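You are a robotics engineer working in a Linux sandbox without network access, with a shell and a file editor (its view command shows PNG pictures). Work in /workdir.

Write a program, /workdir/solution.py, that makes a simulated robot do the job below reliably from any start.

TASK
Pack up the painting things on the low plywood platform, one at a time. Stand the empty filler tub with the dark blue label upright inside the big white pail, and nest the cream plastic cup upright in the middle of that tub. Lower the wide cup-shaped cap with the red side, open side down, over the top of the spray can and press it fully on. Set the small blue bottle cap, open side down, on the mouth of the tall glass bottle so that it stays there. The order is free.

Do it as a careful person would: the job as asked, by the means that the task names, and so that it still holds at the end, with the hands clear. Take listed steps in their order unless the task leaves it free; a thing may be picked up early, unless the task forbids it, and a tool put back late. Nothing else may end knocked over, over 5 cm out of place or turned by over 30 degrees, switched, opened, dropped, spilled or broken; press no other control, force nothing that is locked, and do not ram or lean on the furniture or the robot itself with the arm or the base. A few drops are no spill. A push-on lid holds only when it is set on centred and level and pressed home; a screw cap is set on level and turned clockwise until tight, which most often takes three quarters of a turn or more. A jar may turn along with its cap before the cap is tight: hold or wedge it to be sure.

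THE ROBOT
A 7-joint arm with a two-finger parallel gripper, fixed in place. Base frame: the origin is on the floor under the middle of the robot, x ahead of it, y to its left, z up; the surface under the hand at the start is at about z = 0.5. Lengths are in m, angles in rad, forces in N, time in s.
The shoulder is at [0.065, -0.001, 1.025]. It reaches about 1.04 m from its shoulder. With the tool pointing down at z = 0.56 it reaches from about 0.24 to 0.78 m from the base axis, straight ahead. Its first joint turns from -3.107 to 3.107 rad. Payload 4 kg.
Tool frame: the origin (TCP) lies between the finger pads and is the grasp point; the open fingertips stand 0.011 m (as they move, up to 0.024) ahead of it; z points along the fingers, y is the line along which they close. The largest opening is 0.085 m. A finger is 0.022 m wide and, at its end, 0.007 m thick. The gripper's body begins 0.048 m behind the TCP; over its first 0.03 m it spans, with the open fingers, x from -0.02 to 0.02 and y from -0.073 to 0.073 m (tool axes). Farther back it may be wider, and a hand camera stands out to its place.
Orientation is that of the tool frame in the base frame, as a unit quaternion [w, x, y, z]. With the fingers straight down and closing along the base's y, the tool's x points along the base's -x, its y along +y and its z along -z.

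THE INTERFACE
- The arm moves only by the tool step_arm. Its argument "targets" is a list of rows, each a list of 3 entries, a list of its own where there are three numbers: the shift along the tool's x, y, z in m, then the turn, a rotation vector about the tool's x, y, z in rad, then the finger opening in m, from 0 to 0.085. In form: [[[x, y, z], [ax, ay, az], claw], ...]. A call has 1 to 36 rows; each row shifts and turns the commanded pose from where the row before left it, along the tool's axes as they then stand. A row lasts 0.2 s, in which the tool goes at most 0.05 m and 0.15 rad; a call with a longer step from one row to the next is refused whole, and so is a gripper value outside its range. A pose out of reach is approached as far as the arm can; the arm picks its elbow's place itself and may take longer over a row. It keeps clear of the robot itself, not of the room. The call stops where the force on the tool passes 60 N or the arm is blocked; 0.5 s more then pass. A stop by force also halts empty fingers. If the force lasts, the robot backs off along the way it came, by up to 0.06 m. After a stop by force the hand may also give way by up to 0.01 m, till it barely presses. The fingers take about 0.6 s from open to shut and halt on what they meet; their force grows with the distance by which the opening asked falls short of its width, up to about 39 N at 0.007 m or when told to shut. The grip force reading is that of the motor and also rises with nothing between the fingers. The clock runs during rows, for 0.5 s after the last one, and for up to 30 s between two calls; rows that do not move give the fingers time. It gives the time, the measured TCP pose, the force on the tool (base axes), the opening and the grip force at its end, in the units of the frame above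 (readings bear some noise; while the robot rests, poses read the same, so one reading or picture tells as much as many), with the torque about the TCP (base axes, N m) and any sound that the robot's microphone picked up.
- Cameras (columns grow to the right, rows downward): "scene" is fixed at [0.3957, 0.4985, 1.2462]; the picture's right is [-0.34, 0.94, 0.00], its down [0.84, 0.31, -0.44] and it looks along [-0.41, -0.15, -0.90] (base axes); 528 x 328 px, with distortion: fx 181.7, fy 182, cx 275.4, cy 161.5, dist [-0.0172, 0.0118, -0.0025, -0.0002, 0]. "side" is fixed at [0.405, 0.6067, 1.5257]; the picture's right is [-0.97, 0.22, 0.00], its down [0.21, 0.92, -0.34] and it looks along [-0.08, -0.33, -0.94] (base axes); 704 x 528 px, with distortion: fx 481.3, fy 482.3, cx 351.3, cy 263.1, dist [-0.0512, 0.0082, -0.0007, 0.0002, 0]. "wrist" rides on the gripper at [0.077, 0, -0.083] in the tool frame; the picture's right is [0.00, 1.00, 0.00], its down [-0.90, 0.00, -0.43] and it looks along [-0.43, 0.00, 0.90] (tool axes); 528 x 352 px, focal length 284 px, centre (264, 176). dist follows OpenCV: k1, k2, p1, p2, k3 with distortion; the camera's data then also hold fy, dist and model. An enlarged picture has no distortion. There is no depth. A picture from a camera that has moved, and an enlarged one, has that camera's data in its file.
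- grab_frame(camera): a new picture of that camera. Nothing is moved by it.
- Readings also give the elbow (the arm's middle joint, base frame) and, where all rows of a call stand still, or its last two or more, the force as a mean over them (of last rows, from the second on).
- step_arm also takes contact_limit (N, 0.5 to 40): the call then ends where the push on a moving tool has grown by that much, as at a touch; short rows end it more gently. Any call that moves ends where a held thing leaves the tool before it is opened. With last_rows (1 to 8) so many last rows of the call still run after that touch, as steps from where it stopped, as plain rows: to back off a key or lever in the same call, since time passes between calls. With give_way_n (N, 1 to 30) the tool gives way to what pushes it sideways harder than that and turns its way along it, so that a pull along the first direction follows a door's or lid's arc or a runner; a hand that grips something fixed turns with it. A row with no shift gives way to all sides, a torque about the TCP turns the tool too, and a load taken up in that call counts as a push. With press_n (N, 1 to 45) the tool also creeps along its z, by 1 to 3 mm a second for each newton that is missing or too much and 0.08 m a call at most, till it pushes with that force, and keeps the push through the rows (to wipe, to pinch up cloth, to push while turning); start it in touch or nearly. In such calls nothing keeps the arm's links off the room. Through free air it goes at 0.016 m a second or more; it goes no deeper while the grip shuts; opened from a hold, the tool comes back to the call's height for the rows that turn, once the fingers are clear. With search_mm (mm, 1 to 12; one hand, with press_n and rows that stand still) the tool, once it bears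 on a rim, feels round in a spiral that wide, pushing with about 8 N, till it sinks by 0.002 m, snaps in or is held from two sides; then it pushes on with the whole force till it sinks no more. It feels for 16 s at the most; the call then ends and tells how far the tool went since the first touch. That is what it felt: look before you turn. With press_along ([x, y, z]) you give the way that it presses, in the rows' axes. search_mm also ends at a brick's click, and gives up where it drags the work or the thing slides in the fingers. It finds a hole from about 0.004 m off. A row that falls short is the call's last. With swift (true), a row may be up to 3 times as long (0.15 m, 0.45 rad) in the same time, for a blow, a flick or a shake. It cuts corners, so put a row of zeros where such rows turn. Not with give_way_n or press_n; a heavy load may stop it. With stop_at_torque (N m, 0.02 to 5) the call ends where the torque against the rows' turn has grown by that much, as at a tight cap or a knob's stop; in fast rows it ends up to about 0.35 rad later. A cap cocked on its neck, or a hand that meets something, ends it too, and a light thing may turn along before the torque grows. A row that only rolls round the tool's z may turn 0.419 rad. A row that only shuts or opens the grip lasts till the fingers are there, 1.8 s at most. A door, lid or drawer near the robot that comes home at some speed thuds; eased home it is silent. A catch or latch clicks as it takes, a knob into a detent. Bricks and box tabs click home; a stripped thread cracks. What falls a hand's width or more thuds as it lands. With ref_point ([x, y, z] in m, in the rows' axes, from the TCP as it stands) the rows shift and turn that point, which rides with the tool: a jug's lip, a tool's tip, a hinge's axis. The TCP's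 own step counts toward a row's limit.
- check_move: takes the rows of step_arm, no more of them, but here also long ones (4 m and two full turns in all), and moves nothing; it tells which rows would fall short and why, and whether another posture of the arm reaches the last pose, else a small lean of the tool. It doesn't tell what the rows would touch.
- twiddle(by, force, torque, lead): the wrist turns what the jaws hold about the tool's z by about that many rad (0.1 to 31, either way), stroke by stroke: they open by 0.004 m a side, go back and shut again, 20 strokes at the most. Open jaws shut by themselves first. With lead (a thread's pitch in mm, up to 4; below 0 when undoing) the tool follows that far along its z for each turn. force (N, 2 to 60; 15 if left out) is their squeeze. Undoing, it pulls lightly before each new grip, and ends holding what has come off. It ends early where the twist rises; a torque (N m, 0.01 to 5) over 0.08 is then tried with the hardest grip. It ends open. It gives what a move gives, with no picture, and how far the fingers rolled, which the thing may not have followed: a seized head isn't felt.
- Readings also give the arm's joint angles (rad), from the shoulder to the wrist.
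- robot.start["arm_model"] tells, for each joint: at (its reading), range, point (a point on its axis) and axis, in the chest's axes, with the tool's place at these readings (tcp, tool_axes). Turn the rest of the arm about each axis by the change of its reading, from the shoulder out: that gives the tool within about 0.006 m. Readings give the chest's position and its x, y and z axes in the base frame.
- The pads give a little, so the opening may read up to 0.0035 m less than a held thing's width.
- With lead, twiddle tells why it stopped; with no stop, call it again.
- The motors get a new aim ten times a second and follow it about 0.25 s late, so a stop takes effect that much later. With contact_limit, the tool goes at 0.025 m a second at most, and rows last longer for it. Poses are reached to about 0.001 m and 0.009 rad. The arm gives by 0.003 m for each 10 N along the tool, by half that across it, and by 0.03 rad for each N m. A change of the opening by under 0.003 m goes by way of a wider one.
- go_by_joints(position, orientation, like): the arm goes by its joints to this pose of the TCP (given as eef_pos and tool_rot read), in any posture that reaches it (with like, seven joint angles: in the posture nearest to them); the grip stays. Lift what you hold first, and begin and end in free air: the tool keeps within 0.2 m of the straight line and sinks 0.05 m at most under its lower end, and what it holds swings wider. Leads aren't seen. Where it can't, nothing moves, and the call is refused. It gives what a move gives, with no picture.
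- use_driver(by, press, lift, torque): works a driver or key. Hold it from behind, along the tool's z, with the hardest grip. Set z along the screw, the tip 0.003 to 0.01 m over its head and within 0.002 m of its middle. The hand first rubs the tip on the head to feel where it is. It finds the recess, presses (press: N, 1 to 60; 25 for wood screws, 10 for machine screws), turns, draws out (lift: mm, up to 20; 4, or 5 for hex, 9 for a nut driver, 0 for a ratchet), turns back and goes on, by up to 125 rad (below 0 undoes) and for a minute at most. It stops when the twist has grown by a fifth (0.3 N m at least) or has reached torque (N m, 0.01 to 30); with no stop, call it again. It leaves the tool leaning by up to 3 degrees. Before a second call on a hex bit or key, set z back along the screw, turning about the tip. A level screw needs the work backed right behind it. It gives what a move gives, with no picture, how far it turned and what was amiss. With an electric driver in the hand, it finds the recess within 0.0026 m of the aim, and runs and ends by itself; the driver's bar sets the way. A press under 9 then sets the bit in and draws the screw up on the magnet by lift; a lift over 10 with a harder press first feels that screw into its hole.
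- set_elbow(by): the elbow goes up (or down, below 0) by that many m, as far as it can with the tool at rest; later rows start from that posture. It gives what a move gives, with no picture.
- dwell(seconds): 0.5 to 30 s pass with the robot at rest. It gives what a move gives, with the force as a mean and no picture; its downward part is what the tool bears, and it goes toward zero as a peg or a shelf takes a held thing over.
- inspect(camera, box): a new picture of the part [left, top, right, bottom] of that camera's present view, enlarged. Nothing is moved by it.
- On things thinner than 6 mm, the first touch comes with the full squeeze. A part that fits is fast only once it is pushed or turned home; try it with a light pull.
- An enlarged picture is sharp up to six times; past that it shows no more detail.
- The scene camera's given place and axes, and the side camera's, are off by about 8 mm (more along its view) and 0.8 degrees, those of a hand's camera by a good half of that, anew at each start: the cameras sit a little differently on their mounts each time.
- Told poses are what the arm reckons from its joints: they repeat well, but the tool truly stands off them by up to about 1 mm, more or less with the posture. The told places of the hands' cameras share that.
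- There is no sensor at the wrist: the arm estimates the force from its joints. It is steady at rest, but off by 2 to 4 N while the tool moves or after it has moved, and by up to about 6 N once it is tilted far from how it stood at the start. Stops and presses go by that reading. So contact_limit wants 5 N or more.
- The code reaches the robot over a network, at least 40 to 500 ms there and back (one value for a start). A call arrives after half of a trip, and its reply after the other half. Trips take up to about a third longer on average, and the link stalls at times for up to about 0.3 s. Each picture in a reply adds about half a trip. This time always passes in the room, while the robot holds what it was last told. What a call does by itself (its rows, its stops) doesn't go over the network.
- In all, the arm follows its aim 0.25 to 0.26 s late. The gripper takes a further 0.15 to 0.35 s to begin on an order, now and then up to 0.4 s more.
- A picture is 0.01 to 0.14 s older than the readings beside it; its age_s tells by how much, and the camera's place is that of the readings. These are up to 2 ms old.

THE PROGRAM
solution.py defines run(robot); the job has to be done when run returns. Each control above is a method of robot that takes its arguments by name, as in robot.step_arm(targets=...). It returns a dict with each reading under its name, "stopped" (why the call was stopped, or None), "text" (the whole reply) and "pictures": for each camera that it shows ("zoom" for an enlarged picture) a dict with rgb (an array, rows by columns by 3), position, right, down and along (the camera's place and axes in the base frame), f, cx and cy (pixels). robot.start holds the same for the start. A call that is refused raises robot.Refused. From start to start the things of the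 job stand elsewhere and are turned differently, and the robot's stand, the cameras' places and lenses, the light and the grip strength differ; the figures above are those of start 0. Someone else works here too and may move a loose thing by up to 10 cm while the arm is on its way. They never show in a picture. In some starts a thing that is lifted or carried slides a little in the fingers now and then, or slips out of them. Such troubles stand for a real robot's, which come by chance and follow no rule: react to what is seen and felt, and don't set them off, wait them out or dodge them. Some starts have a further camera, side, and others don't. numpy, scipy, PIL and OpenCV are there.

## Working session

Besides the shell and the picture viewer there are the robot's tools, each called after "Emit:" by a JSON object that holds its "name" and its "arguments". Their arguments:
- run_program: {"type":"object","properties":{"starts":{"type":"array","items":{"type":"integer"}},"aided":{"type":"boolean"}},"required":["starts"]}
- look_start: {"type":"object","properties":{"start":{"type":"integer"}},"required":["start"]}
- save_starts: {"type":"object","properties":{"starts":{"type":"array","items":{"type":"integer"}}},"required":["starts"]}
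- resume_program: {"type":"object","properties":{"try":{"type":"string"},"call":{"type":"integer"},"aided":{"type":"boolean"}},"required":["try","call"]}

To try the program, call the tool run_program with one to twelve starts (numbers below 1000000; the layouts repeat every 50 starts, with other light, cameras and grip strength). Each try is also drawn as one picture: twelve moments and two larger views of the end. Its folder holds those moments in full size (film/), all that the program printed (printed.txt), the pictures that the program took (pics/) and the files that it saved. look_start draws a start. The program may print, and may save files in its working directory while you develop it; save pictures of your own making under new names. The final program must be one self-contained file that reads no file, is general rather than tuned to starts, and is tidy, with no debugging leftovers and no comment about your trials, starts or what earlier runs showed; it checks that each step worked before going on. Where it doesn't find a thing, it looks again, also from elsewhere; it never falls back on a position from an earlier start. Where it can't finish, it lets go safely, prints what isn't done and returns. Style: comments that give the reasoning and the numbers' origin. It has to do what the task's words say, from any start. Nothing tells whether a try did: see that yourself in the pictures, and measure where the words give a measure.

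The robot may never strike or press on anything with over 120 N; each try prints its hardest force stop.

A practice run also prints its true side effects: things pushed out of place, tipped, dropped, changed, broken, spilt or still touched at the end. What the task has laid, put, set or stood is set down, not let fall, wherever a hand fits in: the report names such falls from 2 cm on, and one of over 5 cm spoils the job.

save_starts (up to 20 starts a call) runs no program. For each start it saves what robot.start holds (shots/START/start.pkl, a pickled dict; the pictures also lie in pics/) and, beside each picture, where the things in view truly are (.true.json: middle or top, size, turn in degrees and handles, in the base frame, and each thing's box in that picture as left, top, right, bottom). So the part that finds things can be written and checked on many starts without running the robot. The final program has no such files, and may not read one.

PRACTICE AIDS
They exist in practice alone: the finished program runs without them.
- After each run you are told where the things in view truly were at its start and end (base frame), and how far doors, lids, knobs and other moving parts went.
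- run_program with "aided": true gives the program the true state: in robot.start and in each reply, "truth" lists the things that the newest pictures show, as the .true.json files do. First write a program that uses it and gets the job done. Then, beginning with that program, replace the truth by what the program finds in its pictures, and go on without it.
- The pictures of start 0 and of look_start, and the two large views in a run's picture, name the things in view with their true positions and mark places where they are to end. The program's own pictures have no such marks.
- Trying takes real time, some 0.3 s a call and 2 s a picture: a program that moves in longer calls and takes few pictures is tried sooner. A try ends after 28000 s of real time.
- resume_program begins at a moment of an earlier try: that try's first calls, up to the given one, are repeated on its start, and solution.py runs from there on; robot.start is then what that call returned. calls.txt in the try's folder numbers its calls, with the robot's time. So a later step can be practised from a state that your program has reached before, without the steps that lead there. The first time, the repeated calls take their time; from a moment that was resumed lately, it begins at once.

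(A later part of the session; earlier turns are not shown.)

Emit:
{"name": "run_program", "arguments": {"starts": [1,11,14,8]}}

```text
start 1: the program crashed; ended at 80 s after 34 calls; force stops 0; side effects: none; picture: runs/024_start1/film.png
truly, at the start (base frame, m): screw cap middle [0.579, 0.24, 0.507], turned -45.0 degrees; glass bottle middle [0.597, 0.458, 0.627], turned -179.0 degrees; spray paint can middle [0.414, 0.27, 0.586], turned -30.0 degrees; empty filler tub middle [0.681, 0.049, 0.567], turned -44.0 degrees; white pot top [0.281, 0.536, 0.504], turned 133.0 degrees; plastic cup middle [0.682, 0.335, 0.542], turned -113.0 degrees
truly, at the end (base frame, m): screw cap middle [0.576, 0.249, 0.507], turned -21.0 degrees; glass bottle middle [0.597, 0.458, 0.627], turned -179.0 degrees; spray paint can middle [0.414, 0.27, 0.586], turned -30.0 degrees; empty filler tub middle [0.681, 0.049, 0.567], turned -44.0 degrees; white pot top [0.281, 0.536, 0.504], turned 133.0 degrees; plastic cup middle [0.682, 0.335, 0.542], turned -113.0 degrees; spray can cap middle [0.452, 0.523, 0.525], turned -45.0 degrees; white pail middle [0.281, 0.536, 0.6], turned 133.0 degrees
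Traceback (most recent call last):
  File "solution.py", line 941, in run
    b0=J.top_of(BOTTLE); J.sight(BOTTLE,yaw,lean); J.hover(J.top_of(BOTTLE)-a.axes@J.hold.middle,yaw,lean); J.measure_held()
                         ~~~~~~~^^^^^^^^^^^^^^^^^
  File "solution.py", line 723, in sight
    self.hover(top - offset, yaw, lean, above=0.11 if thing is BOTTLE else 0)
    ~~~~~~~~~~^^^^^^^^^^^^^^^^^^^^^^^^^^^^^^^^^^^^^^^^^^^^^^^^^^^^^^^^^^^^^^^
  File "solution.py", line 756, in hover
    self.rise()
    ~~~~~~~~~^^
  File "solution.py", line 753, in rise
    self.arm.move(np.r_[self.arm.place[:2], top])
    ~~~~~~~~~~~~~^^^^^^^^^^^^^^^^^^^^^^^^^^^^^^^^
  File "solution.py", line 514, in move
    raise Setback(f"a move was cut short ({stopped})")
<run_path>.Setback: a move was cut short (stopped in row 1: the held thing left the tool; the commanded pose is now the measured one)

start 11: the program ran to its end; ended at 297 s after 159 calls; force stops 0; side effects: pet/cap is still touched; picture: runs/024_start11/film.png
truly, at the start (base frame, m): screw cap middle [0.636, 0.297, 0.507], turned -45.0 degrees; glass bottle middle [0.548, 0.393, 0.627], turned -27.0 degrees; spray paint can middle [0.471, 0.258, 0.586], turned 174.0 degrees; empty filler tub middle [0.656, 0.061, 0.567], turned 102.0 degrees; white pot top [0.322, 0.383, 0.504], turned -67.0 degrees; plastic cup middle [0.705, 0.257, 0.542], turned -35.0 degrees; white pail middle [0.322, 0.383, 0.6], turned -67.0 degrees
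truly, at the end (base frame, m): screw cap middle [0.548, 0.39, 0.767], turned -1.0 degrees; glass bottle middle [0.548, 0.39, 0.627], turned -28.0 degrees; spray paint can middle [0.471, 0.258, 0.586], turned 174.0 degrees; empty filler tub middle [0.656, 0.061, 0.567], turned 102.0 degrees; white pot top [0.322, 0.383, 0.504], turned -67.0 degrees; plastic cup middle [0.705, 0.257, 0.542], turned -35.0 degrees; white pail middle [0.322, 0.383, 0.6], turned -67.0 degrees; spray can cap middle [0.508, 0.579, 0.525], turned -45.0 degrees; chalk block middle [0.872, 0.517, 0.506], turned 5.0 degrees
(0, 0, 0) moved [-1.2 -0.8] depth 9.9 tilt 0.2 [ 1.1 -0.1] [[0.0, -0.4, -0.4, 1], [-0.4, -0.0, 0.0, -1], [-0.2, 0.6, 0.5, 0]]
(1, 0, 0) moved [0.7 0.3] depth 9.6 tilt 0.2 [ 1.4 -0.8] [[-0.7, 0.4, -0.4, 2], [-0.6, -0.1, -0.1, 2], [0.4, -0.3, 0.3, 0]]
(-1, 0, 0) moved [-0.1  0.4] depth 10.1 tilt 0.4 [-0.2  0. ] [[0.0, 0.1, 0.3, 0], [-0.3, 0.8, -0.4, 2], [0.2, 0.3, 0.2, 1]]
(0, 1, 0) moved [-1.  -1.3] depth 9.8 tilt 0.2 [0.5 0.8] [[-0.3, 0.2, -0.0, 1], [-0.1, -0.3, 0.4, 0], [-0.4, -0.4, 0.3, 0]]
(0, -1, 0) moved [ 0.3 -0.8] depth 9.6 tilt 0.8 [1.1 0. ] [[1.3, 0.0, 0.8, 1], [0.1, 0.5, -0.5, 1], [-0.4, -0.4, 0.2, 1]]
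(0, 0, 1) moved [ 0.1 -0.1] depth 9.9 tilt 0.5 [ 0.6 -0.2] [[0.2, -0.6, 0.6, 2], [-0.2, 0.3, -0.4, 1], [0.2, -0.2, 0.5, 2]]
(0, 0, -1) moved [-0.4 -0.1] depth 9.6 tilt 0.6 [ 0.4 -0.6] [[-0.8, 0.2, -0.6, 2], [0.1, 0.2, -0.1, 0], [0.7, -0.2, 0.3, 1]]
(0.7, 0.7, 0) moved [-0.2  0.2] depth 9.6 tilt 0.7 [1.  1.3] [[-0.7, -0.4, 0.4, 2], [0.6, -0.4, -0.1, 1], [-0.3, -0.4, 0.2, 1]]
(-0.7, -0.7, 0) moved [ 1.4 -1.5] depth 9.5 tilt 0.7 [-0.1 -0.8] [[0.4, 0.1, -0.5, 3], [0.1, 0.1, -0.2, 0], [0.7, 0.2, 0.4, 0]]

start 14: the program ran to its end; ended at 305 s after 163 calls; force stops 0; side effects: pet/cap is still touched; picture: runs/024_start14/film.png
truly, at the start (base frame, m): screw cap middle [0.512, 0.379, 0.507], turned -45.0 degrees; glass bottle middle [0.469, 0.596, 0.627], turned -3.0 degrees; spray paint can middle [0.435, 0.349, 0.586], turned -119.0 degrees; empty filler tub middle [0.645, 0.141, 0.567], turned 159.0 degrees; white pot top [0.277, 0.52, 0.504], turned 168.0 degrees; plastic cup middle [0.722, 0.289, 0.542], turned -125.0 degrees
truly, at the end (base frame, m): screw cap middle [0.468, 0.594, 0.765], turned 120.0 degrees; glass bottle middle [0.468, 0.594, 0.627], turned -4.0 degrees; spray paint can middle [0.435, 0.349, 0.586], turned -119.0 degrees; empty filler tub middle [0.645, 0.141, 0.567], turned 159.0 degrees; white pot top [0.277, 0.52, 0.504], turned 168.0 degrees; plastic cup middle [0.722, 0.289, 0.542], turned -125.0 degrees; spray can cap middle [0.385, 0.662, 0.525], turned -45.0 degrees; white pail middle [0.277, 0.52, 0.6], turned 168.0 degrees
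(0, 0, 0) moved [-1.5  0. ] depth 9.9 tilt 0.4 [ 0.4 -0.2] [[-0.5, -0.1, 0.1, 1], [-0.1, -0.2, -0.9, 0], [0.8, 0.0, 0.3, 0]]
(1, 0, 0) moved [-0.5 -0.8] depth 9.6 tilt 0.6 [2.8 0.3] [[0.4, -0.2, -0.7, 0], [-0.4, -0.1, -0.3, 0], [-0.8, -0.7, 0.6, 0]]
(-1, 0, 0) moved [0.2 0.1] depth 9.7 tilt 0.3 [-0.9 -0.4] [[-0.0, 0.3, 0.0, 0], [0.3, 0.2, -0.3, 1], [0.1, 0.2, 0.3, -1]]
(0, 1, 0) moved [-0.1 -0.8] depth 9.9 tilt 0.8 [0.5 0.7] [[0.1, -0.2, -0.1, 1], [0.5, 0.3, 0.1, 0], [0.5, -0.1, -0.3, -1]]
(0, -1, 0) moved [-0.2 -0. ] depth 10.0 tilt 0.6 [ 0.8 -0.9] [[-0.1, 0.5, -0.7, 0], [0.1, 0.3, -0.4, -2], [0.2, -0.3, -0.0, -1]]
(0, 0, 1) moved [-1.2 -0.4] depth 9.7 tilt 0.8 [ 0.3 -0.1] [[-0.5, 0.2, -0.1, 2], [-0.1, 0.3, 0.3, 0], [-0.1, 0.4, -0.3, -1]]
(0, 0, -1) moved [-0.1 -0.1] depth 9.8 tilt 0.8 [ 1.5 -0.8] [[1.3, -0.0, 0.3, 0], [-0.3, -0.0, 0.1, 1], [0.7, 0.2, 0.2, -2]]
(0.7, 0.7, 0) moved [0.4 0.1] depth 9.8 tilt 0.6 [1.5 0.8] [[-0.4, 0.4, 0.4, 1], [-0.1, -0.1, -0.2, 0], [0.3, -0.5, 0.1, 0]]
(-0.7, -0.7, 0) moved [ 0.6 -0.5] depth 9.9 tilt 1.1 [ 0.4 -0.4] [[0.3, -0.7, 0.2, 1], [-0.3, 0.6, -1.1, 0], [0.6, 0.0, 1.0, -1]]

start 8: the program ran to its end; ended at 360 s after 163 calls; force stops 0; side effects: pet/cap is still touched; picture: runs/024_start8/film.png
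truly, at the start (base frame, m): screw cap middle [0.617, 0.133, 0.507], turned -45.0 degrees; glass bottle middle [0.601, 0.245, 0.627], turned -71.0 degrees; spray paint can middle [0.465, 0.103, 0.586], turned -136.0 degrees; empty filler tub middle [0.801, -0.021, 0.567], turned -110.0 degrees; white pot top [0.226, 0.425, 0.504], turned 56.0 degrees; plastic cup middle [0.669, -0.044, 0.542], turned -53.0 degrees; white pail middle [0.226, 0.425, 0.6], turned 56.0 degrees
truly, at the end (base frame, m): screw cap middle [0.6, 0.245, 0.765], turned 22.0 degrees; glass bottle middle [0.6, 0.245, 0.627], turned -73.0 degrees; spray paint can middle [0.465, 0.103, 0.586], turned -136.0 degrees; empty filler tub middle [0.801, -0.021, 0.567], turned -110.0 degrees; white pot top [0.226, 0.425, 0.504], turned 56.0 degrees; plastic cup middle [0.669, -0.044, 0.542], turned -53.0 degrees; spray can cap middle [0.489, 0.416, 0.525], turned -45.0 degrees; chalk block middle [0.837, 0.481, 0.506], turned 5.0 degrees
(0, 0, 0) moved [ 0.2 -0.2] depth 9.9 tilt 0.5 [ 1.1 -0.7] [[0.6, -0.4, 0.4, 1], [-0.8, -0.4, -0.5, 0], [0.2, 0.5, 0.1, 0]]
(1, 0, 0) moved [-0.2  0.4] depth 9.6 tilt 0.4 [ 2.  -0.4] [[-0.2, 0.4, -0.3, -1], [-0.9, -0.6, -0.1, -1], [0.6, -0.1, 0.4, -1]]
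(-1, 0, 0) moved [0.  0.5] depth 9.9 tilt 0.5 [-0.4 -0.1] [[-0.2, 0.4, 0.4, 0], [-0.2, -0.0, -0.4, -1], [-0.1, -0.1, 0.3, 0]]
(0, 1, 0) moved [-0.2 -0.1] depth 9.8 tilt 1.0 [0.3 0.7] [[0.7, 0.2, 1.2, 3], [-0.3, 0.2, -0.8, 1], [-0.2, -0.6, -0.9, -2]]
(0, -1, 0) moved [-0.1 -0.7] depth 9.8 tilt 0.3 [ 1.1 -0.8] [[0.8, -0.1, -0.0, -1], [-0.5, 0.1, -0.0, -1], [0.4, -0.7, -0.1, -2]]
(0, 0, 1) moved [-0.1  0.1] depth 9.6 tilt 0.3 [ 0.5 -0.3] [[0.0, 0.2, 0.1, -1], [0.5, -0.4, -0.5, -2], [-0.2, -0.5, 0.3, 0]]
(0, 0, -1) moved [-0.4  0. ] depth 9.7 tilt 0.5 [0.7 0.3] [[-0.0, 0.2, 0.3, -2], [-0.4, -0.4, 0.4, -2], [0.4, -0.4, -0.1, -2]]
(0.7, 0.7, 0) moved [0.2 0.2] depth 3.7 tilt 15.1 [3.8 0.3] [[1.7, 0.4, 3.4, 5], [-0.3, 0.3, 0.1, 5], [0.8, -0.1, -0.9, 2]]
(-0.7, -0.7, 0) moved [-0.1 -0.1] depth 10.3 tilt 1.2 [0.  0.1] [[0.5, -0.3, -0.8, 0], [0.1, 0.6, 0.6, -1], [0.2, 0.2, 0.5, -1]]
```

View /workdir/runs/024_start11/film.png

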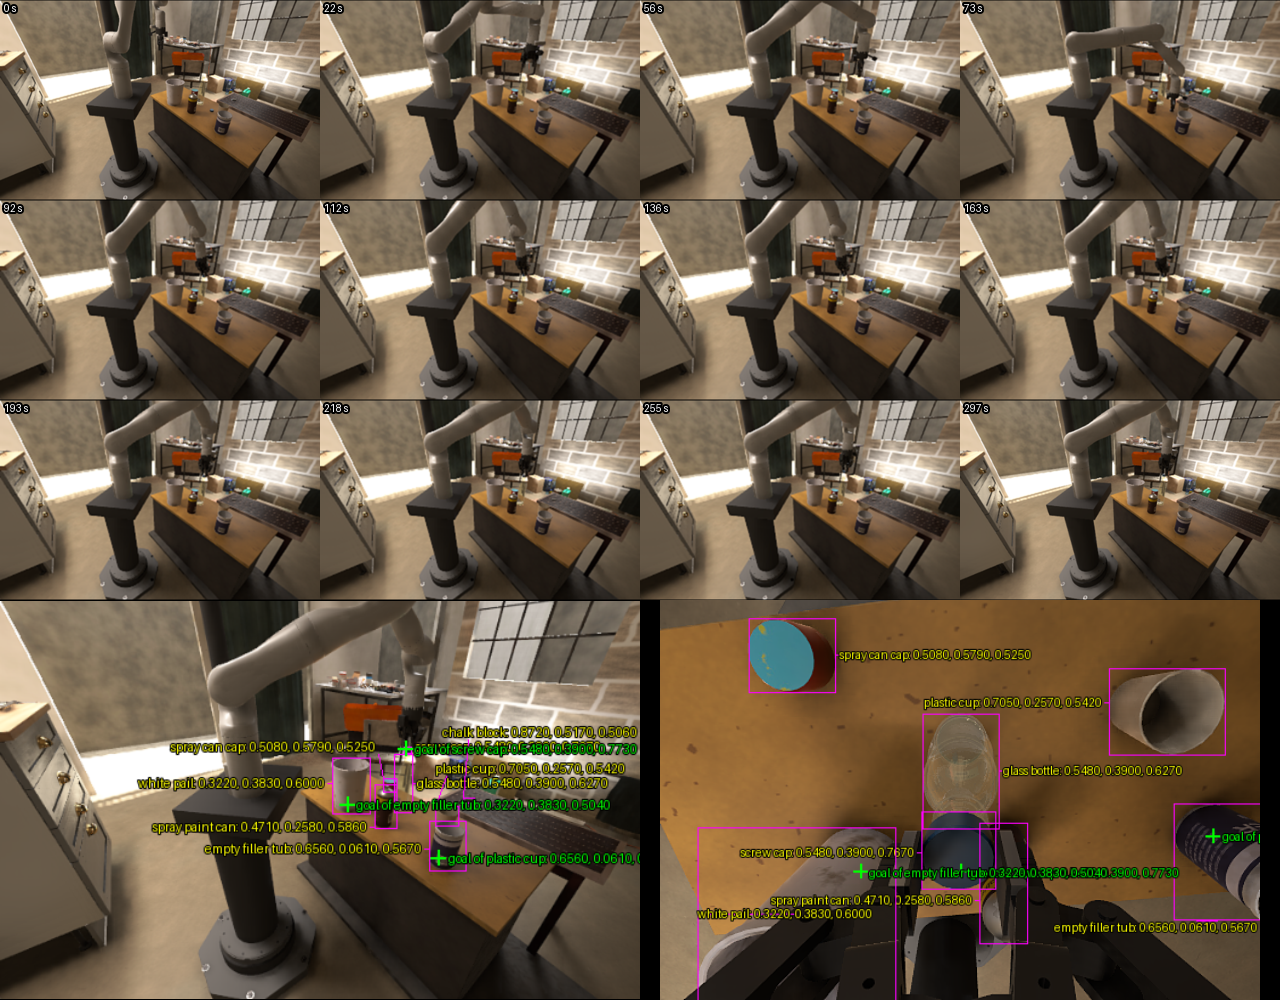

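View /workdir/start0/pics/000_side.png

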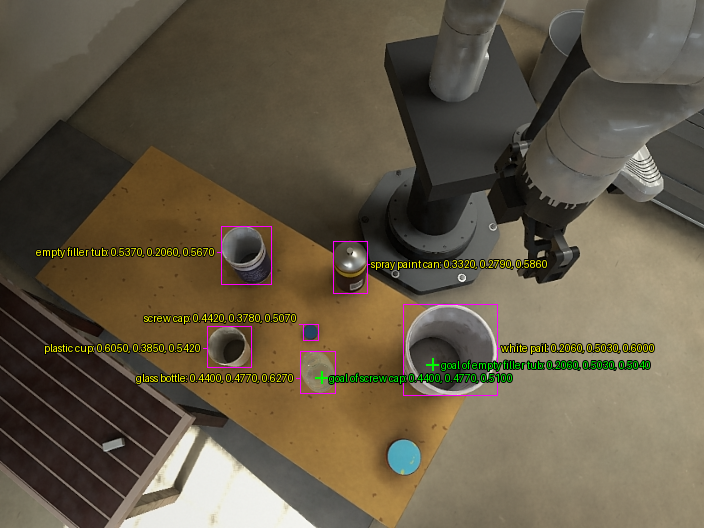

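```bash
cd /workdir; cat shots/1/pics/000_side.true.json 2>/dev/null | head -c 3500; ls shots/1/pics
```

```text
{"time_s": 0.0, "things": [{"name": "screw cap", "centre": [0.579, 0.24, 0.507], "size": [0.032, 0.032, 0.014], "yaw": -45.0, "tilt": 0, "foot_top_z": [0.5, 0.514], "box": [268, 313, 284, 328]}, {"name": "glass bottle", "centre": [0.597, 0.458, 0.627], "size": [0.061, 0.06, 0.254], "yaw": -179.0, "tilt": 0, "foot_top_z": [0.5, 0.754], "box": [260, 410, 304, 448]}, {"name": "spray paint can", "centre": [0.414, 0.27, 0.586], "size": [0.066, 0.066, 0.172], "yaw": -30.0, "tilt": 0, "foot_top_z": [0.5, 0.672], "box": [336, 288, 372, 331]}, {"name": "empty filler tub", "centre": [0.681, 0.049, 0.567], "size": [0.084, 0.082, 0.135], "yaw": -44.0, "tilt": 0, "foot_top_z": [0.5, 0.635], "box": [176, 209, 233, 265]}, {"name": "white pot", "top": [0.281, 0.536, 0.504], "size": [0.089, 0.089], "yaw": 133.0}, {"name": "plastic cup", "centre": [0.682, 0.335, 0.542], "size": [0.076, 0.074, 0.085], "yaw": -113.0, "tilt": 0, "foot_top_z": [0.5, 0.585], "box": [209, 354, 253, 394]}]}000_scene.json
000_scene.png
000_scene.true.json
000_side.json
000_side.png
000_side.true.json
000_wrist.json
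000_wrist.png
000_wrist.true.json
```

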